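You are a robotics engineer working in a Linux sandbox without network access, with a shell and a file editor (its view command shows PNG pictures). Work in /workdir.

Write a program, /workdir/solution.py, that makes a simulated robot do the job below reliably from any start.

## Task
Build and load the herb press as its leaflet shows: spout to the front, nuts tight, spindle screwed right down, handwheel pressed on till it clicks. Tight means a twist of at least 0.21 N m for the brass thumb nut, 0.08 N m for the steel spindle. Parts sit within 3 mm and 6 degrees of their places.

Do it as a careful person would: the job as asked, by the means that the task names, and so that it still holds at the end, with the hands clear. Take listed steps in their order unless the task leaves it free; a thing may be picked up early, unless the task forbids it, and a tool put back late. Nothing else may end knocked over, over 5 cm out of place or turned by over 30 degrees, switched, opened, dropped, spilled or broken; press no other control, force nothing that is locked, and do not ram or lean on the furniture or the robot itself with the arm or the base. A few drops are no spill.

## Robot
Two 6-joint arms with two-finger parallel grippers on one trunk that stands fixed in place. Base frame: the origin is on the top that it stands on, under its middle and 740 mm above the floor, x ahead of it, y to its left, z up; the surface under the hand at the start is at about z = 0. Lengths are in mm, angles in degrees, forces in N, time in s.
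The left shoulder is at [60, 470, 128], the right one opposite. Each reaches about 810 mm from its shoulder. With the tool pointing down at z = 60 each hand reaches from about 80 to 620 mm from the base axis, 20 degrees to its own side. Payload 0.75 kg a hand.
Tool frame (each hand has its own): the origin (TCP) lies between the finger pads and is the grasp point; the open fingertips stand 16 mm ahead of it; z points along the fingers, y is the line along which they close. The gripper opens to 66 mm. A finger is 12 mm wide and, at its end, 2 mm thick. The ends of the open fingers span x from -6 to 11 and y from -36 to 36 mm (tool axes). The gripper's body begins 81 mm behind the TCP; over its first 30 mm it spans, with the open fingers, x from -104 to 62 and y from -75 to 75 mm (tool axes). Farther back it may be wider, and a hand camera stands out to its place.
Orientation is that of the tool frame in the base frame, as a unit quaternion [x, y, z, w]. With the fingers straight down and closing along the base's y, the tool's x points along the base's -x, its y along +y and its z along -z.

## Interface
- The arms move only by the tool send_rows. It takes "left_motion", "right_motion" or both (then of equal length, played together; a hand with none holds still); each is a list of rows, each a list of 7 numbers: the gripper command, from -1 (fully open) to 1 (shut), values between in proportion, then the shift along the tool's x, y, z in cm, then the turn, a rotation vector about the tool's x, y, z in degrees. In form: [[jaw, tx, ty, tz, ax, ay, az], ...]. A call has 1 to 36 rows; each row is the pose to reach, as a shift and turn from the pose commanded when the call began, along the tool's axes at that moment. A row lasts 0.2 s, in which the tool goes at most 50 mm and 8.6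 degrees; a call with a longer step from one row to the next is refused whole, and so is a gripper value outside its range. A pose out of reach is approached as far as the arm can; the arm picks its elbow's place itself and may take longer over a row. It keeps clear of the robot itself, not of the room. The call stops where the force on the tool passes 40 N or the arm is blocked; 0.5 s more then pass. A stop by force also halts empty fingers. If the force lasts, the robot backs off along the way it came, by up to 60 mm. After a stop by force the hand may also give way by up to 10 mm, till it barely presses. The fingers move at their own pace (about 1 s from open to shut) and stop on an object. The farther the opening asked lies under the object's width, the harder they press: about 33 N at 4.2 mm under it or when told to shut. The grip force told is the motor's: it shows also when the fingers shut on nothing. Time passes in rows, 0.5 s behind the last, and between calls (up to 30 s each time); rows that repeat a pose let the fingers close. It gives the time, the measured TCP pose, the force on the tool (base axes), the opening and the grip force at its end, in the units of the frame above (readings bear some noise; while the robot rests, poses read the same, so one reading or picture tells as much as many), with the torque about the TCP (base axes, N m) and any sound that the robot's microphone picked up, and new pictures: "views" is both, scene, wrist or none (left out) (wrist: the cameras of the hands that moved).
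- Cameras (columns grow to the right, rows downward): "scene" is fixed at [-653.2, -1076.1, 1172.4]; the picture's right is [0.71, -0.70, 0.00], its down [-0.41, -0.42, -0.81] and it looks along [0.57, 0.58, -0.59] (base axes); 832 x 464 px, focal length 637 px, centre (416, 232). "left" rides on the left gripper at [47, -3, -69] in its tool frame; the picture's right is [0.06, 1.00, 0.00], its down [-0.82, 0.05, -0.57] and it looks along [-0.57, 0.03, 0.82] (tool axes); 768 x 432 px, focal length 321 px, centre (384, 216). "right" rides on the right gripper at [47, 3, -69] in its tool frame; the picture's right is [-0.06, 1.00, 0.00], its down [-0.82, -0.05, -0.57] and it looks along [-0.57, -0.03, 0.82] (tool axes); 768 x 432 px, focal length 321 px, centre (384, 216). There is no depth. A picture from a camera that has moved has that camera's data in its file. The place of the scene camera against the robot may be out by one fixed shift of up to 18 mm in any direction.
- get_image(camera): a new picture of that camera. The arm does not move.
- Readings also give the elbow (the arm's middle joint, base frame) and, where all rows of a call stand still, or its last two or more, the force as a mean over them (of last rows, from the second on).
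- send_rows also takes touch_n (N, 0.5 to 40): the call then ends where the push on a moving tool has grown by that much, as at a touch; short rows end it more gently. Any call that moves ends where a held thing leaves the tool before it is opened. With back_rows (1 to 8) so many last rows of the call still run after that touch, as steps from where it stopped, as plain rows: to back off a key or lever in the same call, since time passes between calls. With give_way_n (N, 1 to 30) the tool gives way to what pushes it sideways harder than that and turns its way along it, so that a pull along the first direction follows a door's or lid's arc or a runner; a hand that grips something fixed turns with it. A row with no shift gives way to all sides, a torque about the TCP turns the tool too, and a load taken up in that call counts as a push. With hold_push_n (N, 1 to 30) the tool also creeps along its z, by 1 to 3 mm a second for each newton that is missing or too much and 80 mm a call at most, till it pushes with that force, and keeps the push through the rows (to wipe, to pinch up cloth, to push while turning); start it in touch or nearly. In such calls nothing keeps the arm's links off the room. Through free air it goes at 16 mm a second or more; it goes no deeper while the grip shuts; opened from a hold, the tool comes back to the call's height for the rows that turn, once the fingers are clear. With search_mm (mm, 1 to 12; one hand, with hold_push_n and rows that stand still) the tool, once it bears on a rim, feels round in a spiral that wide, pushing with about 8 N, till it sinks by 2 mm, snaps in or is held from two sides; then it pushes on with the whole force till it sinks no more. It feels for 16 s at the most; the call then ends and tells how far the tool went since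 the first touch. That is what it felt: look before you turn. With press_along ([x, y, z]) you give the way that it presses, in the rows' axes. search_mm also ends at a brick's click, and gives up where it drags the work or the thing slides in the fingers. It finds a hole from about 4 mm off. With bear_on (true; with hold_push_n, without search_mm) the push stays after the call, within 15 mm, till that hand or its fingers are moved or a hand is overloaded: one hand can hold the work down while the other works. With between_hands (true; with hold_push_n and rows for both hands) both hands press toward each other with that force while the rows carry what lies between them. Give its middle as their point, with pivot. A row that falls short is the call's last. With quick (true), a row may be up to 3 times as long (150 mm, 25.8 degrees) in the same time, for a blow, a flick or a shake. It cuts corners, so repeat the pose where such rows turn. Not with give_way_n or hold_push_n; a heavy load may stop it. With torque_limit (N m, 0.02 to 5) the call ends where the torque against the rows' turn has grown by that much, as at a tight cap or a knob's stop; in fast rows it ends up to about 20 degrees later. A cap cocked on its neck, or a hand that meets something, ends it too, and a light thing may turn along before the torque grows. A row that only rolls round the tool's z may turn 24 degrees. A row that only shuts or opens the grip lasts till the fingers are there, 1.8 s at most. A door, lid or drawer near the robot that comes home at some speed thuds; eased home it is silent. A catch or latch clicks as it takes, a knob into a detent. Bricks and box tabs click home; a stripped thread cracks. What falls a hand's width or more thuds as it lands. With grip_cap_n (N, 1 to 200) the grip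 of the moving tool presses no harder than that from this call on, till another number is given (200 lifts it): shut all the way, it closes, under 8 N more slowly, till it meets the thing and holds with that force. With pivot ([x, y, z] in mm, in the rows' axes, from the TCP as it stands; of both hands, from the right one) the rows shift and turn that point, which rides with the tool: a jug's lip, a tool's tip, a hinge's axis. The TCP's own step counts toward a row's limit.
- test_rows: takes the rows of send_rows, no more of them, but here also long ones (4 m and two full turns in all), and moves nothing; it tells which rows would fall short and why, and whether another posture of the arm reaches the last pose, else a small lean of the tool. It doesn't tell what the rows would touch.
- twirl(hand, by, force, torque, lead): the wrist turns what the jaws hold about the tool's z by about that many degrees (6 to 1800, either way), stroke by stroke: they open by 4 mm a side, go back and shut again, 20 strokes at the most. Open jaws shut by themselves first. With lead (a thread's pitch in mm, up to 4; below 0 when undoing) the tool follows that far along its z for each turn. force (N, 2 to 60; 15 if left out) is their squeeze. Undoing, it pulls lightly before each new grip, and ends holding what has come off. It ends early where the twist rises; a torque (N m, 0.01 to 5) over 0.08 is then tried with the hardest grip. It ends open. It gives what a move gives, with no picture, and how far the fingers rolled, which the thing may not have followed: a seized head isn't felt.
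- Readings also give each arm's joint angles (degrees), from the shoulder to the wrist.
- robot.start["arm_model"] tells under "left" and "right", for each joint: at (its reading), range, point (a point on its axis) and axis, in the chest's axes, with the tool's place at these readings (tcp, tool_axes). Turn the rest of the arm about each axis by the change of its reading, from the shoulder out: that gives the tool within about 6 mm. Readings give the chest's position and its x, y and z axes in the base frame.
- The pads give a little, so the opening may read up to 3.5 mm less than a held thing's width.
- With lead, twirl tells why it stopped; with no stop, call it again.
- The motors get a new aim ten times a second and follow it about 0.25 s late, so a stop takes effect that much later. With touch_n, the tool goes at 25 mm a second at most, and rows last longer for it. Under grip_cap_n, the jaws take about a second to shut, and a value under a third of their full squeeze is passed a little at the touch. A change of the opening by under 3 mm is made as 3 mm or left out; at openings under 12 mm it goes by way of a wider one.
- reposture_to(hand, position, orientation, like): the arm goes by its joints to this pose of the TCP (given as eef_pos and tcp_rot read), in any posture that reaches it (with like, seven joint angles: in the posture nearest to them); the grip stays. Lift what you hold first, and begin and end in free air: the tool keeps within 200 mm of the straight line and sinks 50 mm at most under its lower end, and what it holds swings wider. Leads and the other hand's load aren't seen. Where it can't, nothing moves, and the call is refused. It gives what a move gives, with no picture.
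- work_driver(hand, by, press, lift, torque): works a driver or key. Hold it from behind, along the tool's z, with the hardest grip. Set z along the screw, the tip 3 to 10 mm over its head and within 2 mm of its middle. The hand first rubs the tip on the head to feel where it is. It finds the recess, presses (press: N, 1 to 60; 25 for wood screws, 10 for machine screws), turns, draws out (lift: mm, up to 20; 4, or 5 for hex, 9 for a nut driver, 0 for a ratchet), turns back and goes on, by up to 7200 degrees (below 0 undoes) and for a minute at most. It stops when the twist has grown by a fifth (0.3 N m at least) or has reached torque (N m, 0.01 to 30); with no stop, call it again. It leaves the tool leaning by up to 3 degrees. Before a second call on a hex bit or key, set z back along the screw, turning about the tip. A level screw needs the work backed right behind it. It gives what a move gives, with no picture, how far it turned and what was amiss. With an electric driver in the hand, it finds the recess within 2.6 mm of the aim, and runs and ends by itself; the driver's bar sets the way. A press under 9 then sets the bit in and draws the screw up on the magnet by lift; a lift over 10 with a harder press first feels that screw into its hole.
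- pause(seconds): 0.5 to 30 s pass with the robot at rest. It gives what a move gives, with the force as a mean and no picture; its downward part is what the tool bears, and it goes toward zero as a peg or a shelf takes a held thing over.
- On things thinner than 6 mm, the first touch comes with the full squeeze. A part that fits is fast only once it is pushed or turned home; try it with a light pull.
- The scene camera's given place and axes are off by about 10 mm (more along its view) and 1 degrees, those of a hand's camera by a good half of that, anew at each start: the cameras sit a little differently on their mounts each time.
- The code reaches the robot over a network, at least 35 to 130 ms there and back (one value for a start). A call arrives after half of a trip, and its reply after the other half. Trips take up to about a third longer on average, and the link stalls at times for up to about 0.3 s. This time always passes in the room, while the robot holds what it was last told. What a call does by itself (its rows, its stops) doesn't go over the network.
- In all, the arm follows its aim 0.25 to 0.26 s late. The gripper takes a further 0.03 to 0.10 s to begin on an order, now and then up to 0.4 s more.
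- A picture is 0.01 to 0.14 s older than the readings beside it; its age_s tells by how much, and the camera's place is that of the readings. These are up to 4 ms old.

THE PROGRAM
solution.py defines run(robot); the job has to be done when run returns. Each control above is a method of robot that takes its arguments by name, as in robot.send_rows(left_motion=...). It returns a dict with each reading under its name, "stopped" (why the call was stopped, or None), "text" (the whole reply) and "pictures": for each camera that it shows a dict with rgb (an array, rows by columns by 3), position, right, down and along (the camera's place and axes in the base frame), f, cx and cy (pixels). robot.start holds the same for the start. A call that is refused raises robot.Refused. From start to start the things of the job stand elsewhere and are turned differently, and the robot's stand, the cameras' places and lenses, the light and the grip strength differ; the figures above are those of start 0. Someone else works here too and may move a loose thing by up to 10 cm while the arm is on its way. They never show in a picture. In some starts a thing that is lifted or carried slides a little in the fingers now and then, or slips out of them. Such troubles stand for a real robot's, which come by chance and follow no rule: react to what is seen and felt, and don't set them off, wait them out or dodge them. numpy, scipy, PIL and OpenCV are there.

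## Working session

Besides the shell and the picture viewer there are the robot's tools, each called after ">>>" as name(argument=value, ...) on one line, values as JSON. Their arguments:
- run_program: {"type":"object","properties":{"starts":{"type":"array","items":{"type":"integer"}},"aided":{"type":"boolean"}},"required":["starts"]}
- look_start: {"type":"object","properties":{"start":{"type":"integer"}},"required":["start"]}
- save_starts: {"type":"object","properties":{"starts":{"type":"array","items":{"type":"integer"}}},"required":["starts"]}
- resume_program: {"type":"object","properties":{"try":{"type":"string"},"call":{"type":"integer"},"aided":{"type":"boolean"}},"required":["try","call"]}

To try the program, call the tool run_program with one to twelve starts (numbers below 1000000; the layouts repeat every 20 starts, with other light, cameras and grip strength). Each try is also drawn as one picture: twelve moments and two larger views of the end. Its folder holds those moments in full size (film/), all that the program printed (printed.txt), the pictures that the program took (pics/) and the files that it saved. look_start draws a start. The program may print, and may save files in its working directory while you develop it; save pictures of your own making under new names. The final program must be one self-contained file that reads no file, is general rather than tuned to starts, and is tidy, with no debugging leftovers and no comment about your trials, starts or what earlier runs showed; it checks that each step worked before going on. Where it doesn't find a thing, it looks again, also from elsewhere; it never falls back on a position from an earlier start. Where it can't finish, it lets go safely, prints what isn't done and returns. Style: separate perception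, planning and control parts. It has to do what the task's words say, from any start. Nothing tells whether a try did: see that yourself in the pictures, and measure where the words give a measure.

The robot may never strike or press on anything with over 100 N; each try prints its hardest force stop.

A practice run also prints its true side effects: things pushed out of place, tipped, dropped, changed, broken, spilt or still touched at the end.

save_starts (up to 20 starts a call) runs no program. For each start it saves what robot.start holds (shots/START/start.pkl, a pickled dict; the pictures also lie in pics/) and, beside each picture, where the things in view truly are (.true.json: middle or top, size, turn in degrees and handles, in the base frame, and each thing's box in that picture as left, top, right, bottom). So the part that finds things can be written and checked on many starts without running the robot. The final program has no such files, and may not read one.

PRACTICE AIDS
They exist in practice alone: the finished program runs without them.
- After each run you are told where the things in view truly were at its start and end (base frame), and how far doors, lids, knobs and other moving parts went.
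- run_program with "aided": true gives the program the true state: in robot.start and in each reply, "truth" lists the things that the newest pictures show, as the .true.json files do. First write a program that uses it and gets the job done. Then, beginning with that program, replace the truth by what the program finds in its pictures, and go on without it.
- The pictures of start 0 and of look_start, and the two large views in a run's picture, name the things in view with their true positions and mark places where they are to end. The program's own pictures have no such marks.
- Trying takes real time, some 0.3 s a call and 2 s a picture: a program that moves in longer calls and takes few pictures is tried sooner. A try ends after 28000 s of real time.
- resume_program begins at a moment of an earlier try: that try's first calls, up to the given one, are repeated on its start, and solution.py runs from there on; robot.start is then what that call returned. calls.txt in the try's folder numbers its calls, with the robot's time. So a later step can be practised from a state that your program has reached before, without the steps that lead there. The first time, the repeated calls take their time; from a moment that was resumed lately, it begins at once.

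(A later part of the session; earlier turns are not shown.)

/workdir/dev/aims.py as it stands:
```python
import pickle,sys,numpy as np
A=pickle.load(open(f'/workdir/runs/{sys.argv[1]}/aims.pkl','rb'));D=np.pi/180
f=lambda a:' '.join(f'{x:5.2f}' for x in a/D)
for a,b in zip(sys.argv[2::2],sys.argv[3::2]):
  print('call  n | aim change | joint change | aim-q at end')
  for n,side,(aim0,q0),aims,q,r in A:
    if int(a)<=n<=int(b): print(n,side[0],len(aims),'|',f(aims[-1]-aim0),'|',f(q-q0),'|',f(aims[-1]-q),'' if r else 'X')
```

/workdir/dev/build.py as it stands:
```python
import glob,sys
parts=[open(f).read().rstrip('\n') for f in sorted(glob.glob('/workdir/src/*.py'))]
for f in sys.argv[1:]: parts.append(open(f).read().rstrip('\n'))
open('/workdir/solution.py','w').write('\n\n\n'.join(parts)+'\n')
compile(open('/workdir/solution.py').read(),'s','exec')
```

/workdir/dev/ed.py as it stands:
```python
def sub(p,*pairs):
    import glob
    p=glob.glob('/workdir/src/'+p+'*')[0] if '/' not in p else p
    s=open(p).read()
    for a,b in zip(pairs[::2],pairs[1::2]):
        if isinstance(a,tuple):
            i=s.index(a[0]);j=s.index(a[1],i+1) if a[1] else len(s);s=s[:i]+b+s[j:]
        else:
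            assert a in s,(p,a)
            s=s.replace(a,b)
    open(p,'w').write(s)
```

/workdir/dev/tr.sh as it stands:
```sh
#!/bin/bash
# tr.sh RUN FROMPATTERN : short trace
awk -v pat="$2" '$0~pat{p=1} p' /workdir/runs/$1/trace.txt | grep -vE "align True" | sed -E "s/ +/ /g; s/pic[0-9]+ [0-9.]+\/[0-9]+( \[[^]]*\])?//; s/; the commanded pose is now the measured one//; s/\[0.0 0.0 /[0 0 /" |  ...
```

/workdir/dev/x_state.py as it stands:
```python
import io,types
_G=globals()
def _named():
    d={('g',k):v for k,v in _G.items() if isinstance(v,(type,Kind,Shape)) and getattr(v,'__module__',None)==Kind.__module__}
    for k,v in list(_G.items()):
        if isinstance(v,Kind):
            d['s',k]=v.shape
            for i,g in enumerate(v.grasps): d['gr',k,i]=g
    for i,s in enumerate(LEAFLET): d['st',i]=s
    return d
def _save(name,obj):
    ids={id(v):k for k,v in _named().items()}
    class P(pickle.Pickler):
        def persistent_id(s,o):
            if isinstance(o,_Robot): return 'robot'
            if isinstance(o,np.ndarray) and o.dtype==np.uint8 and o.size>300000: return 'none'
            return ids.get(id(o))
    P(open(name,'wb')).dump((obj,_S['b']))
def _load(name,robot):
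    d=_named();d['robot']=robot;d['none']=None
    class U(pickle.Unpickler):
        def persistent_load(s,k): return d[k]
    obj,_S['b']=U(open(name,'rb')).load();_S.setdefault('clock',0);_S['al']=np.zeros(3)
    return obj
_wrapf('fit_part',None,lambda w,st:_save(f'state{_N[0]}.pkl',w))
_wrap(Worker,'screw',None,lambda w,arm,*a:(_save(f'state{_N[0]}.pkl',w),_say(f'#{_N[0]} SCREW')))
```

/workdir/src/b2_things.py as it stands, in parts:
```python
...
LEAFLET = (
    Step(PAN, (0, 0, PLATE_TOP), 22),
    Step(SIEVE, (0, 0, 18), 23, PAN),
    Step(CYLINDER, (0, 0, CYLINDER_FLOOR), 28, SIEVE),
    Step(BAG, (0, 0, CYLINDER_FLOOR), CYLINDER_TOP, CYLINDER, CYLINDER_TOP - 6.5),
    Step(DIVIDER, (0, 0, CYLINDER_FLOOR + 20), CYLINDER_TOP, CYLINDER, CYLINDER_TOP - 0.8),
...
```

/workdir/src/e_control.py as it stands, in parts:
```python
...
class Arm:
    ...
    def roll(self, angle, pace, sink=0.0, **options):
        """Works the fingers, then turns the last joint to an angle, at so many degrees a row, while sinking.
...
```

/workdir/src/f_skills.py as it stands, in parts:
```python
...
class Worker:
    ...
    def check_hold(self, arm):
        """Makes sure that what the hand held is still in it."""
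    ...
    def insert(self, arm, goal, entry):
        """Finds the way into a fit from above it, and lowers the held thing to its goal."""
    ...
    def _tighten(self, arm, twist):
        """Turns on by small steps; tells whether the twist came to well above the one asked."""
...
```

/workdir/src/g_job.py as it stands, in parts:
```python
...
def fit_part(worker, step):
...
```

```bash
cd /workdir; sed -E "s/ +/ /g; s/pic[0-9]+ [0-9.]+\/[0-9]+( \[[^]]*\])?//" runs/026_start1/trace.txt | awk '/^ #62 stroke/{p=1} /^ #90 /{p=0} /^ #94 /{p=1} /^ #136/{p=0} /^ #283/{p=1} /^ #331/{p=0} p' | cut -c1-200
```

```text
 #62 stroke False 107 -0.14 gap 26.7 [0.7 71.3 149.5] F [-1.2, 2.1, 0.5]
 108:0.11 111:0.19 114:0.26 117:0.29 121:0.31 124:0.29 128:0.28 132:0.23 136:0.16 139:0.14 142:0.29 145:0.37 #78  locate thumb nut 0.51/173 [0.1 71.7 128.3][-0.6 -0.2 -60.0] err[0.0 -0.4 -1.2] true[0 
==== #78 t=753.3 thumb nut
#78 t=753.3 PICK thumb nut left 25 True [33.8 273.5 10.0][0.0 0.0 0.0]
 #81  locate thumb nut 0.59/176 [34.0 273.9 10.8][-0.0 0.0 0.0] err[-0.0 -0.1 0.3] true[34 274 18] tilt 0
 #82 align True off [-0.1 1.5 0.0 0.5 -0.3 0.3] h4.3 [-18 14 111 -28 59 115]
 #83  locate thumb nut 0.49/175 [34.0 274.2 11.1][-0.0 -0.1 0.0] err[-0.0 0.2 0.6] true[34 274 18] tilt 0
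 #83 align True off [-0.3 1.1 0.0 0.3 -0.3 0.3] h4.0 [-18 14 111 -28 59 115]
 #85 align True off [0.2 -0.1 0.0 0.1 0.1 0.1] h5.0 
 #87 dip to 19.2 short 0.1 xy [0.7 0.2] F [-1.5, 0.5, 0.9]
 #88 gripped gap 26.7 [-0.4 0.0 0.4 0.0 -0.2 0.0]
 #94  slid? False 0.40/150 0.41/147 err[0.7 -0.9 -1.5] true[0 -69 159] tilt 0
 #100 align True off [0.2 0.1 0.0 0.1 -0.0 -0.0] h6.4 
 #101 dip to 137.5 short -1.4 xy [0.4 -0.8] F [-1.5, 2.9, 0.0]
#103 t=790.2 PICK thumb nut right 0 True [0.0 -72.0 136.1][0.0 0.0 -60.0]
 #107  locate thumb nut 0.66/172 [-0.4 -72.0 137.2][0.0 -0.0 -60.0] err[-0.4 0.0 -0.3] true[0 -72 145] tilt 0
 #110 align True off [-0.6 0.4 0.0 0.2 -0.2 0.3] h4.8 [54 28 60 -1 93 -6]
 #111  locate thumb nut 0.56/172 [-0.5 -72.0 137.4][0.0 0.0 -60.0] err[-0.5 -0.0 -0.1] true[0 -72 145] tilt 0
 #111 align True off [-0.4 0.6 0.0 0.3 -0.3 0.3] h4.7 [54 28 60 -1 93 -6]
 #115 align True off [-0.5 -0.2 0.0 0.1 -0.0 0.2] h1.6 
 #118 dip to 145.4 short -2.0 xy [-0.3 -0.1] F [-2.2, -3.6, -1.6]
 #119 gripped gap 26.6 [-0.2 0.0 -2.0 0.0 -0.1 0.0]
#119 SCREW
 #120 send_rows {} STOP stopped in row 7 (right hand): the held thing left the tool; the commanded pose is now the measured one
 #121 stroke True 160 -0.01 gap 0.0 [18.4 -86.4 153.7] F [-0.4, -0.5, -0.6]
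 #125  locate thumb nut 0.37/56 [0.1 -71.6 135.6][0.0 0.0 -0.0] err[0.1 0.4 -0.9] true[0 -72 144] tilt 0
 #132 align False off [27.5 -16.1 0.0 0.1 -1.3 -4.1] h3.5 [51 28 63 -4 88 -154]
 #134 dip to 145.1 short 3.5 xy [27.3 -16.2] F [14.4, 2.8, 6.0]
 #283  slid? False 0.52/201 0.52/200 err[-0.2 -0.8 -0.5] true[-1 1 171] tilt 1
 #289 align True off [0.1 -0.1 0.0 -0.0 0.0 0.0] h7.4 
 #290 dip to 124.0 short 0.3 xy [0.6 0.3] F [-1.1, 3.1, -1.6]
 #295 dip to 105.0 short 3.3 xy [-0.2 -0.0] F [-0.7, 1.7, 13.1]
 #296 align True off [0.7 -1.0 0.0 0.7 0.4 -0.0] h6.6 [-59 36 41 -1 92 -1]
 #297  slid? False 0.51/201 0.51/199 err[0.1 0.4 0.0] true[0 -1 173] tilt 1
 #304 align True off [0.4 -0.1 0.0 0.1 -0.1 0.1] h6.1 
 #305 dip to 124.0 short -2.1 xy [0.0 0.5] F [-2.8, 3.8, -2.5]
 #310 dip to 105.0 short 3.5 xy [-0.2 0.0] F [-2.6, 4.6, 7.0]
 #313  hold True 0.54/201 0.54/199 [-0.8 0.2 1.1 -0.1 0.1 0.2] [0.5 -3.2 187.8][-1.5 3.1 -59.7] err[-0.5 -0.3 -2.8] true[0 -1 228] tilt 5
 #314 align True off [1.1 -0.1 0.0 0.1 -0.3 0.0] h8.6 [-59 34 44 -0 90 -1]
 #315  slid? False 0.53/199 0.53/201 err[-0.0 -0.2 -0.9] true[-1 1 176] tilt 2
 #319 align True off [0.3 -0.1 0.0 -0.1 -0.0 -0.3] h2.9 
 #321 dip to 124.0 short -1.7 xy [0.5 1.3] F [-1.4, 2.8, -0.9]
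 #326 dip to 105.0 short 3.0 xy [0.9 -0.4] F [-0.5, 1.2, 9.3]
 #327 align True off [-0.8 0.2 0.0 0.8 0.3 0.0] h6.4 [-59 36 41 -0 92 -1]
 #328  slid? False 0.52/199 0.52/198 err[-0.6 0.5 -1.1] true[0 0 174] tilt 1
 #333 align True off [0.0 -0.1 0.0 -0.2 -0.1 -0.0] h2.0 
 #337 dip to 124.0 short -3.0 xy [-1.0 0.5] F [-2.4, 4.6, -2.7]
 #342 dip to 105.0 short 3.2 xy [-1.3 0.1] F [-1.7, 2.7, 6.8]
 #345  hold True 0.53/199 0.53/199 [-1.5 0.2 1.6 -0.1 -0.3 0.1] [1.4 -3.3 190.0][-2.0 3.5 -59.8] err[0.1 -1.0 -0.6] true[0 0 228] tilt 5
 #346 align True off [1.1 0.5 0.0 0.1 0.0 -0.2] h8.6 [-59 35 43 -0 91 -0]
 #347  slid? False 0.53/199 0.53/198 err[-0.8 0.4 -0.9] true[1 2 176] tilt 2
 #351 align True off [0.3 -0.3 0.0 -0.0 0.0 -0.1] h2.6 
 #352 dip to 124.0 short -0.8 xy [0.5 0.0] F [-1.6, 0.9, -0.7]
 #357 dip to 105.0 short 3.2 xy [0.2 -1.0] F [-1.6, 2.5, 14.0]
 #358 align True off [0.1 1.3 0.0 0.6 0.3 0.2] h6.8 [-59 36 41 -0 93 -1]
 #359  slid? False 0.51/199 0.52/198 err[-0.7 0.6 -0.7] true[0 0 174] tilt 1
 #362 align True off [0.5 -0.2 0.0 -0.1 -0.1 0.2] h2.4 
 #365 dip to 124.0 short 0.3 xy [0.3 1.0] F [-3.4, 5.4, 0.5]
 #370 dip to 105.0 short 3.0 xy [0.3 0.8] F [-3.2, 5.9, 9.0]
 #373  hold True 0.51/198 0.52/199 [-2.0 -0.0 2.1 0.1 -0.6 -0.1] [0.5 -3.1 188.6][-1.9 3.6 -59.8] err[-0.7 -0.8 -0.9] true[0 0 227] tilt 5
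 #374 align True off [0.4 0.3 0.0 -0.0 0.1 -0.1] h6.8 [-59 35 43 -0 92 -0]
 #375  slid? False 0.52/198 0.52/198 err[0.0 -0.5 -0.7] true[-2 3 174] tilt 2
 #383 align False off [-0.1 -0.6 0.0 0.0 -0.1 0.2] h6.9 
 #384 dip to 124.0 short -0.8 xy [1.0 -1.3] F [-1.9, 2.7, -1.4]
 #389 dip to 105.0 short 3.0 xy [1.8 -2.0] F [-1.8, 3.3, 6.2]
 #391 align True off [0.2 -0.4 0.0 -0.0 0.1 -0.0] h9.8 [-59 36 40 -0 93 -1]
 #392  slid? False 0.51/199 0.52/199 err[-0.4 -0.8 -0.7] true[1 0 177] tilt 1
 #394 align True off [0.3 -0.1 0.0 -0.1 -0.0 0.1] h6.0 
 #395 dip to 124.0 short -1.9 xy [-0.4 0.2] F [-3.0, 5.3, -2.6]
 #400 dip to 105.0 short 3.0 xy [-1.4 1.1] F [-1.9, 3.0, 9.2]
 #403  hold True 0.52/197 0.52/198 [-2.1 -0.1 2.5 0.2 -0.6 -0.2] [3.4 -3.8 185.5][-1.9 3.3 -59.9] err[0.1 -0.6 -1.1] true[2 -1 224] tilt 5
 #404 align True off [-0.6 -0.5 0.0 -0.1 0.1 -0.4] h6.4 [-59 35 42 -0 92 0]
 #405  slid? False 0.52/198 0.52/198 err[0.0 -0.3 -1.1] true[0 2 174] tilt 2
 #408 align True off [-0.2 -0.3 0.0 -0.1 0.2 -0.1] h8.3 
 #410 dip to 124.0 short -2.7 xy [-1.1 -0.3] F [-3.4, 4.2, -1.9]
 #415 dip to 105.0 short 2.7 xy [-1.4 -1.6] F [-0.8, 0.2, 12.2]
 #417 align True off [1.5 0.1 0.0 0.0 0.1 0.4] h5.5 [-59 36 41 -0 92 -1]
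 #418  slid? False 0.50/198 0.51/198 err[-0.7 -0.6 -1.1] true[0 0 173] tilt 2
 #423 align True off [-0.1 0.0 0.0 -0.1 0.0 0.0] h5.0 
 #427 dip to 124.0 short -4.2 xy [1.7 1.1] F [1.2, -1.7, 1.0]
 #432 dip to 105.0 short 2.9 xy [1.2 1.2] F [-1.3, 0.7, 6.2]
end 433 1263.1 653 11
```

```bash
cd /workdir
python3 - <<'E'
import sys;sys.path.insert(0,'dev')
from ed import sub
sub('b2_',"BEAM_TOP - 25, twist","BEAM_TOP - 22, twist")
sub('f_',"""        arm.roll(-self.STROKE, 22)
        for _ in range(45):
            if not arm.roll(self.STROKE, 10, self.SINK, torque_limit=0.1) and self._tighten(arm, twist):
                return
""","""        for _ in range(45):
            free = arm.roll(self.STROKE, 10, self.SINK, torque_limit=0.1)
            self.check_hold(arm)
            if not free and self._tighten(arm, twist):
                return
""")
E
cat > dev/x_t.py <<'E'
def _run(R):
    w=_load('/workdir/runs/026_start1/state263.pkl',R);_S['scene']=w.scene
    try:
        for step in LEAFLET[len(w.scene.fitted):-1]: fit_part(w,step)
        _save('state_end.pkl',w)
    except Trouble as t: print(t)
E
python3 dev/build.py dev/x_log.py dev/x_state.py dev/x_t.py; sed -n 669p runs/026_start1/calls.txt
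```

```text
669 1045.5 s get_image
```

>>> resume_program(try="026_start1", call=669, aided=true)

```text
start 1: the program ran to its end; ended at 1143 s after 72 calls; force stops 1, the hardest at 50 N; side effects: none; picture: runs/027_start1/film.png
truly, at the start (base frame, mm): drip pan middle [245.0, -232.0, 10.0], turned -160.0 degrees; brass sieve middle [306.0, 306.0, 27.0], turned -81.0 degrees; perforated cylinder middle [106.0, 23.0, 30.0], turned -101.0 degrees; herb bag middle [397.0, -267.0, 10.0], turned 109.0 degrees; white divider middle [318.0, 227.0, 25.0], turned -81.0 degrees; herb bag middle [368.0, -176.0, 10.0], turned -155.0 degrees; steel ram middle [468.0, -10.0, 15.0], turned 61.0 degrees; black pillar middle [441.0, 326.0, 59.0], turned -81.0 degrees; black pillar middle [450.0, 270.0, 59.0], turned -81.0 degrees; blue crossbeam middle [182.0, -58.0, 9.0], turned -10.0 degrees; brass thumb nut middle [370.0, 331.0, 18.0], turned 69.0 degrees; brass thumb nut middle [384.0, 274.0, 18.0], turned -81.0 degrees; steel spindle middle [400.0, 222.0, 47.0], turned -81.0 degrees; red handwheel middle [183.0, 135.0, 9.0], turned -26.0 degrees; green sprayer middle [280.0, -455.0, 46.0], turned -59.0 degrees; wooden parts board middle [374.0, 270.0, 20.0], turned -81.0 degrees
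truly, at the end (base frame, mm): drip pan middle [339.0, 0.0, 24.0], turned -91.0 degrees; brass sieve middle [349.0, 0.0, 23.0], turned 174.0 degrees; perforated cylinder middle [349.0, 0.0, 53.0], turned 95.0 degrees; steel ram middle [349.0, 1.0, 83.0], turned 62.0 degrees; black pillar middle [350.0, -72.0, 63.0], turned -96.0 degrees; black pillar middle [350.0, 72.0, 63.0], turned -112.0 degrees; blue crossbeam middle [349.0, 1.0, 121.0], turned -90.0 degrees; brass thumb nut middle [350.0, 72.0, 137.0], turned -165.0 degrees; brass thumb nut middle [350.0, -72.0, 137.0], turned 11.0 degrees; steel spindle middle [349.0, 1.0, 145.0], turned 20.0 degrees; red handwheel middle [183.0, 135.0, 9.0], turned -26.0 degrees; green sprayer middle [280.0, -455.0, 46.0], turned -59.0 degrees; green sprayer middle [230.0, -455.0, 46.0], turned 34.0 degrees; green sprayer middle [280.0, -505.0, 46.0], turned -28.0 degrees; green sprayer middle [230.0, -505.0, 46.0], turned 65.0 degrees; green sprayer middle [280.0, -555.0, 46.0], turned 3.0 degrees
```

```bash
cd /workdir; dev/tr.sh 027_start1 SCREW 300 | grep -v "dip to" | sed -E 's/\[0 0 -?0.0\]//; s/ gap 24.[0-9]//'
```

```text
#42 SCREW
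 #43 stroke True 160 0.04 [-0.9 0.4 175.6] F [1.1, -1.6, 5.7]
 #46  locate spindle 0.19/178 None
 #52 send_rows {'torque_limit': 0.1} STOP stops so far: 1, the hardest at 50 N | stopped in row 5 (left hand): the torque grew by the amount asked
 #52 stroke False -132 -0.01 gap 22.9 [-3.3 -7.2 173.4] F [2.8, -4.0, 6.9]
 -130:0.10 -126:0.10 -122:0.05 -119:0.03 -116:0.08 -112:0.08 -109:0.07 -105:0.08 -102:0.14 -98:0.10 -95:0.13 -91:0.10 -88:0.17 -85:0.14 -81:0.18 -78:0.21 #72  locate spindle 0.44/182 [0.4 0.4 104.8][-0.4 -0.2 -60.0] err[1.2 -0.7 -2.7] true[-1 1 145] tilt 0
end 72 1142.8 105 3
```

```bash
cd /workdir; sed -E "s/ +/ /g" runs/027_start1/trace.txt | cut -c1-220 | sed -n '8,40p'; python3 dev/aims.py 027_start1 36 52; ls runs/027_start1/pics | tail -12 | tr '\n' ' '
```

```text
 #16 dip to 67.9 short -0.6 xy [0.0 -0.6] F [-0.1, 0.5, 0.3]
 #17 gripped gap 24.6 [0.3 0.0 -0.6 0.0 -0.0 0.0]
 #19 pic2 0.53/249 [0.1 -0.0 0.1] hold True 0.51/203 0.53/201 [-0.1 0.6 0.1 -0.5 0.7 0.7] [48.9 221.7 58.7][-0.4 -0.6 -45.6] err[-0.4 0.3 0.1] true[49 221 96] tilt 1
 #21 pic3 0.69/113 [-0.1 0.1 -0.2] hold True 0.52/202 0.53/201 [-0.1 0.7 0.5 -0.6 0.9 0.8] [-1.4 -3.1 183.0][-0.9 1.9 -60.3] err[-0.0 0.1 -0.6] true[-2 -2 221] tilt 3
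 #22 align True off [-1.1 0.0 0.0 -0.3 0.1 -0.3] h7.1 [-59 33 46 -1 88 -1]
 #23 pic4 0.67/79 [0.1 -0.0 -0.0] slid? False 0.54/201 0.54/200 err[0.1 -0.0 -0.4] true[-2 1 174] tilt 2
 #25 align True off [-0.4 -0.1 0.0 -0.1 0.1 -0.1] h4.8 
 #26 dip to 124.0 short -2.7 xy [-0.1 0.5] F [-1.6, 3.8, -2.3]
 #27 dip to 108.0 short 0.4 xy [-0.2 0.1] F [2.9, -6.8, -1.1]
#29 t=1086.9 PICK spindle left 4 True [-0.7 0.4 108.4][0.0 0.0 -60.0]
 #32 pic5 0.68/111 [0.0 0.0 -0.1] locate spindle 0.44/183 [-1.1 0.3 109.7][-0.1 0.1 -60.0] err[-0.2 -0.6 1.2] true[-1 1 146] tilt 0
 #33 align True off [0.2 1.2 -0.0 -0.2 -0.2 -0.0] h-4.0 [-59 42 33 -0 99 -1]
 #34 pic6 0.68/110 [-0.1 -0.0 -0.1] locate spindle 0.45/183 [-1.2 0.6 109.7][-0.2 0.1 -60.0] err[-0.3 -0.4 1.2] true[-1 1 146] tilt 0
 #35 align True off [0.5 -1.1 0.0 -0.3 -0.1 -0.1] h8.3 [-59 41 32 -0 99 -1]
 #40 align True off [-0.3 0.3 0.0 0.0 -0.0 -0.2] h4.6 
 #41 dip to 166.4 short -1.6 xy [0.2 0.0] F [-0.2, 1.5, 0.3]
 #42 gripped gap 24.6 [-0.1 0.0 -1.6 0.0 -0.1 0.0]
#42 SCREW
 #43 stroke True 160 0.04 gap 24.8 [-0.9 0.4 175.6] F [1.1, -1.6, 5.7]
 #46 pic7 0.62/116 [-0.2 -0.0 -0.1] locate spindle 0.19/178 None
 #49 align True off [-0.1 -0.1 0.0 -0.1 0.1 -0.1] h1.3 [-59 43 33 -0 97 -160]
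 #50 dip to 166.7 short -3.8 xy [0.3 -0.4] F [1.7, -2.6, 1.0]
 #52 send_rows {'torque_limit': 0.1} STOP stops so far: 1, the hardest at 50 N | stopped in row 5 (left hand): the torque grew by the amount asked; the commanded pose is now the measured one
 #52 stroke False -132 -0.01 gap 22.9 [-3.3 -7.2 173.4] F [2.8, -4.0, 6.9]
 -130:0.10 -126:0.10 -122:0.05 -119:0.03 -116:0.08 -112:0.08 -109:0.07 -105:0.08 -102:0.14 -98:0.10 -95:0.13 -91:0.10 -88:0.17 -85:0.14 -81:0.18 -78:0.21 #72 pic8 0.70/143 [-0.3 0.7 -0.7] locate spindle 0.44/182 [0.4 0.4
end 72 1142.8 105 3
call  n | aim change | joint change | aim-q at end
36 l 5 | -0.01 -2.03  9.17  0.22 -6.25 -0.06 |  0.00 -2.19  9.48  0.02 -6.61 -0.08 |  0.23 -1.21 -1.67  0.27  0.44 -0.02 
37 l 1 |  0.00  1.86  0.00  0.00  0.00  0.00 | -0.01  0.13  0.10  0.09  0.22  0.00 |  0.24  0.52 -1.77  0.18  0.22 -0.02 
38 l 7 |  0.00 -1.08 -0.44 -0.08  0.10  0.11 | -0.10  0.13 -1.38  0.01  0.63 -0.20 |  0.35 -0.68 -0.84  0.09 -0.31  0.29 
39 l 7 |  0.04  0.13  0.02 -0.00 -0.00  0.09 |  0.05 -0.06  0.77 -0.10 -0.68  0.27 |  0.33 -0.50 -1.59  0.18  0.37  0.10 
40 l 7 |  0.01 -0.06 -0.09  0.05  0.10 -0.06 | -0.00 -0.01 -0.36  0.09  0.55  0.03 |  0.34 -0.55 -1.32  0.14 -0.08  0.02 
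41 l 3 |  0.00  1.25  0.00  0.00  0.00  0.00 | -0.00  0.67 -0.03  0.10 -0.08 -0.01 |  0.34  0.04 -1.30  0.04  0.00  0.03 
42 l 2 |  0.00  0.00  0.00  0.00  0.00  0.00 |  0.05  0.01  0.00 -0.12 -0.01 -0.02 |  0.29  0.03 -1.30  0.16  0.01  0.04 
44 l 2 |  0.00  0.00  0.00  0.00  0.00  0.00 | -0.02  0.04 -0.02  0.11  0.01  0.21 |  0.25  0.04 -1.43  0.13  0.37  0.14 
47 l 3 |  0.24  4.36 -7.94  0.00  3.68  0.45 |  0.03  3.62 -7.41 -0.20  3.73 -0.04 |  0.48  0.41 -1.97  0.25  0.25  0.43 
48 l 7 |  0.00 -0.98  0.34  0.08 -0.03 -0.08 |  0.01  0.07  0.72  0.23 -0.53  0.13 |  0.48 -0.65 -2.35  0.10  0.75  0.21 
49 l 7 |  0.07  0.07 -0.06 -0.02  0.06  0.06 |  0.16 -0.15 -1.00 -0.19  0.73  0.18 |  0.38 -0.43 -1.41  0.28  0.09  0.09 
50 l 2 |  0.00  0.84  0.00  0.00  0.00  0.00 | -0.00  0.16  0.69  0.07 -0.58  0.00 |  0.38  0.25 -2.09  0.20  0.67  0.09 
51 l 2 |  0.00  0.00  0.00  0.00  0.00  0.00 | -0.56  0.01 -0.18  0.07  0.54  0.01 |  0.95  0.24 -1.91  0.13  0.13  0.08 
745_left.json 745_left.png 747_left.json 747_left.png 757_left.json 757_left.png 759_left.json 759_left.png 771_left.json 771_left.png 798_left.json 798_left.png 
```

```bash
cd /workdir && wc -l src/* && cat src/e_control.py
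```

```text
  304 src/a_geometry.py
   99 src/b1_robot_model.py
  225 src/b2_things.py
  220 src/c1_edges.py
  165 src/c2_calibration.py
  214 src/c3_finding.py
  129 src/c4_scene.py
  204 src/d_planning.py
  226 src/e_control.py
  269 src/f_skills.py
   67 src/g_job.py
 2122 total
# ======================================================================================
# Control: moving a soft arm with friction in its joints
# ======================================================================================

class Arm:
    """One arm. Poses given to it and told by it are true ones, in the frame of the table."""

    ROW_SHIFT, ROW_TURN, ROWS = 48.0, 8.3 * DEG, 20
    SHOULDER = np.eye(6)[1]
    SHAKE = np.array([0.2, 0, 0.42, 0.3, 0.5, 0.35]) * DEG

    def __init__(self, robot, side):
        self.robot, self.side = robot, side
        start = robot.start
        self.linkage = Linkage(np.add(start["chest position"], start["arm_model"][side]["point"][1]))
        self.camera = Camera(side, self.linkage)
        self.calibration = self.camera.calibration
        self.jaw = -1.0
        self.lead_trim = {True: np.zeros(6), False: np.zeros(6)}
        self._read(start)
        self._guess_aim()

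    # ---- readings

    def _read(self, reply):
        self.reply = reply
        angles = np.delete(reply[f"{self.side}_joint angles"], 2) * DEG
        q = angles * ([-1, 1, 1, -1, 1, -1] if self.side == "left" else 1)
        pose = frame(reply[f"{self.side}_eef_pos"], Rotation.from_quat(reply[f"{self.side}_tcp_rot"]).as_matrix())
        weights = np.r_[np.full(3, 1 / 0.08), np.full(3, 1 / (0.06 * DEG))]
        slope = np.vstack([self.linkage.jacobian(q) * weights[:, None], np.eye(6) / (0.035 * DEG)])
        miss = np.r_[twist_between(self.linkage.forward(q), pose) * weights, np.zeros(6)]
        self.q = q + np.linalg.lstsq(slope, miss, rcond=None)[0]
        self.gap = float(reply[f"{self.side}_finger_gap"])

    @property
    def pose(self):
        return self.calibration.pose(self.q)

    @property
    def heard(self):
        return self.reply["text"].lower()

    def look(self):
        return Shot(self.robot.get_image(camera=self.side)["pictures"][self.side], self.camera, self.q, self.gap)

    # ---- the motors' aim

    def _lead(self, q, rising):
        """How far the aim has to be ahead of a joint to keep it turning against weight and friction."""
        load = np.hypot(*(self.linkage.forward(q)[:2, 3] - self.linkage.shoulder[:2])) / 490
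        sag = np.array([0, 1.15 * load, 0.45, 0, 0, 0])
        friction = np.array([0.11, 0.4 + 0.45 * load, 0.35, 0.14, 0.2, 0.15])
        trim = np.where(rising, self.lead_trim[True], self.lead_trim[False])
        return (np.where(rising, friction, -friction) - sag) * DEG + trim

    def _middle(self, q):
        """The aim at which the joints rest at q with no load on their friction."""
        return q + (self._lead(q, True) + self._lead(q, False)) / 2

    def _trim(self, rising, short):
        """Learns from joints that fell short; in an outstretched arm, elbow and wrist scatter too much to tell."""
        trust = min(2 * np.sin((self.q[2] - Linkage.CRANK) / 2), 1) ** 2
        short = np.clip(short, -0.4 * DEG, 0.4 * DEG) * [1, 1, trust, 1, trust, 1]
        self.lead_trim[rising] = np.clip(self.lead_trim[rising] + short, -DEG, DEG)

    def _guess_aim(self):
        self.aim, self.aim_known, self.steady = self._middle(self.q), False, False

    def renew_aim(self):
        """After a call that ended early, gives the motors an aim that is known again."""
        if not self.aim_known:
            pose = self.linkage.forward(self.aim)
            try:
                self._read(self.robot.reposture_to(
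                    hand=self.side, position=pose[:3, 3].tolist(),
                    orientation=Rotation.from_matrix(pose[:3, :3]).as_quat().tolist(),
                    like=self.reply[f"{self.side}_joint angles"]))
                self.aim_known = True
            except self.robot.Refused:
                pass

    def _steps(self, start, end, pace=1.0):
        """The postures from start to end that are a row's length apart."""
        for count in itertools.count(1):
            path = np.linspace(start, end, count + 1)
            poses = [self.linkage.forward(q) for q in path]
            twists = np.array([twist_between(a, b) for a, b in zip(poses, poses[1:])])
            if (np.linalg.norm(twists[:, :3], axis=1).max() < pace * self.ROW_SHIFT
                    and np.linalg.norm(twists[:, 3:], axis=1).max() < pace * self.ROW_TURN
                    and np.abs(path[1] - path[0]).max() < 14 * DEG):
                return list(path[1:])

    def send(self, aims, **options):
        """Sends the motors along these aims; tells whether they were all played."""
        aims = [q for a, b in zip([self.aim, *aims], aims) for q in self._steps(a, b)]
        for first in range(0, len(aims), self.ROWS):
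            origin, rows = inverse(self.linkage.forward(self.aim)), []
            for aim in aims[first:first + self.ROWS]:
                step = origin @ self.linkage.forward(aim)
                rows.append([self.jaw, *(step[:3, 3] / 10).tolist(), *(rot_log(step[:3, :3]) / DEG).tolist()])
            self._read(self.robot.send_rows(**{f"{self.side}_motion": rows}, **options))
            self.aim, self.steady = aim, False
            if self.reply["stopped"] or "short by" in self.heard or np.abs(self.aim - self.q).max() > 8 * DEG:
                self._guess_aim()
                return False
        return True

    def follow(self, path, learn=0.5, rest=1, **options):
        """Takes the joints through these readings, with the aim leading each by its friction."""
        aims, aim, last = [], self.aim, self.q
        moved, rising = np.zeros(6, bool), np.zeros(6, bool)
        for q in path:
            turning = np.abs(q - last) > 0.015 * DEG
            rising, moved = np.where(turning, q > last, rising), moved | turning
            aim, last = np.where(turning, q + self._lead(q, rising), aim), np.where(turning, q, last)
            aims.append(aim)
        if not self.send(aims + [aim] * rest, **options):
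            return False
        for way in (True, False):
            self._trim(way, learn * (last - self.q) * (moved & (rising == way)))
        return True

    # ---- moves

    def swing(self, postures, pace=0.9):
        """Moves through free air, joint by joint, from posture to posture."""
        self.renew_aim()
        return self.follow([q for a, b in zip([self.q, *postures], postures) for q in self._steps(a, b, pace)], 0.3)

    def glide(self, pose, step=20.0, learn=0.3, **options):
        """Moves the tool along a straight line."""
        start, twist = self.pose, twist_between(self.pose, pose)
        count = int(max(np.linalg.norm(twist[:3]) / step, np.linalg.norm(twist[3:]) / (5 * DEG))) + 1
        poses = [displaced(start, twist * (k + 1) / count) for k in range(count)]
        return self.follow([self.calibration.posture(p) for p in poses], learn, **options)

    def _nodded(self, q, point, z):
        """The posture q with the shoulder turned so that a point that rides with the tool is at a height."""
        for _ in range(2):
            here = carry(self.calibration.pose(q), point)
            q = q + self.SHOULDER * (z - here[2]) / self.linkage.jacobian(q, here)[2, 1]
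        return q

    def height(self, point):
        return carry(self.pose, point)[2]

    def _near(self, pose, point, across, turn):
        """Whether the shoulder alone would bring the tool to a pose, within so many mm and degrees."""
        goal = carry(pose, point)
        there = self.calibration.pose(self._nodded(self.q, point, goal[2]))
        return (np.linalg.norm(carry(there, point) - goal) < across
                and np.linalg.norm(twist_between(there, pose)[3:]) < turn * DEG)

    def align(self, pose, point, hover, across=0.5, turn=0.6, tries=7):
        """Hovers so that the shoulder alone can bring the tool down to a pose.

        A fading shake leaves the other joints in the middle of their friction, where they stay put on the
        way down. across bounds the error, in mm, of a point that rides with the tool, turn the tool's in degrees.
        """
        pose = self.calibration.reachable(pose, point)
        waiting = self._nodded(self.calibration.joints(pose), point, carry(pose, point)[2] + hover)
        if np.linalg.norm(twist_between(self.pose, self.calibration.pose(waiting))[:3]) > 4:
            self.glide(self.calibration.pose(waiting), step=8)
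        for _ in range(tries):
            if (self.steady or across > 1) and self._near(pose, point, across, turn):
                return True
            if not -0.35 * DEG < self.q[1] - waiting[1] < 0.15 * DEG:
                self.follow([np.where(self.SHOULDER, waiting, self.q)], rest=0)
            middle = self._middle(np.where(self.SHOULDER, self.q, waiting))
            self.steady = self.send([middle + swing * self.SHAKE for swing in (-1.5, 1.2, -0.9, 0.65, -0.4, 0.2, 0)])
            for way in (True, False):
                self._trim(way, 0.55 * (waiting - self.q) * (1 - self.SHOULDER))
        return self._near(pose, point, across, turn)

    def dip(self, point, z, within=0.5, press=5.0):
        """Lowers a point to a height by the shoulder alone; gives how far above it the point stays.

        The motor's aim goes no more than press mm beyond where the arm should come free.
        """
        start = self.height(point)
        if start > z + within:
            raised = np.clip(300 * (self.aim - self._middle(self.q))[2] - 1.5, 0, 6)
            drops = stations(0, max(start - z - 1.5 - raised, 0.3), 2.5)[1:]
            self.follow([self._nodded(self.q, point, start - drop) for drop in drops], learn=0)
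        for _ in range(8):
            more = min(self.height(point) - z, 2.0, press)
            if more <= within:
                break
            press -= more
            self.send([self.aim + self._nodded(self.q, point, self.height(point) - more) - self.q])
        return self.height(point) - z

    def set_gap(self, gap, **options):
        """Opens or shuts the fingers while the arm stands still."""
        self.jaw = float(np.clip(1 - 2 * gap / FULL_GAP, -1, 1))
        self.send([self.aim] * 2, **options)

    def roll(self, angle, pace, sink=0.0, **options):
        """Works the fingers, then turns the last joint to an angle, at so many degrees a row, while sinking.

        Tells whether the joint got there.
        """
        turn = angle - self.q[5]
        shares = np.linspace(0, 1, int(abs(turn) / (pace * DEG)) + 2)
        rows = [[self.jaw, 0, 0, share * sink / 10, 0, 0, share * turn / DEG] for share in shares]
        self._read(self.robot.send_rows(**{f"{self.side}_motion": rows}, **options))
        self.aim, self.steady = self.linkage.solve(self.linkage.forward(self.aim) @ frame(sink * UP, rot_z(turn))), False
        if self.reply["stopped"] or "short by" in self.heard:
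            self._guess_aim()
        return abs(angle - self.q[5]) < 4 * DEG and not self.reply["stopped"]

    @property
    def twist(self):
        """The torque with which the hand turns what it holds."""
        return -np.dot(self.reply[f"{self.side}_moment"], self.pose[:3, 2])

    @property
    def thrust(self):
        """The force with which the hand presses down."""
        return self.reply[f"{self.side}_force"][2]

    def push(self, shift):
        """Moves the motors' aim on by a shift, whether or not the tool follows."""
        turns = np.linalg.solve(self.linkage.jacobian(self.q), np.r_[shift, 0, 0, 0])
        self.send([self.aim + turns * min(1, 4 * DEG / np.abs(turns).max())])
```

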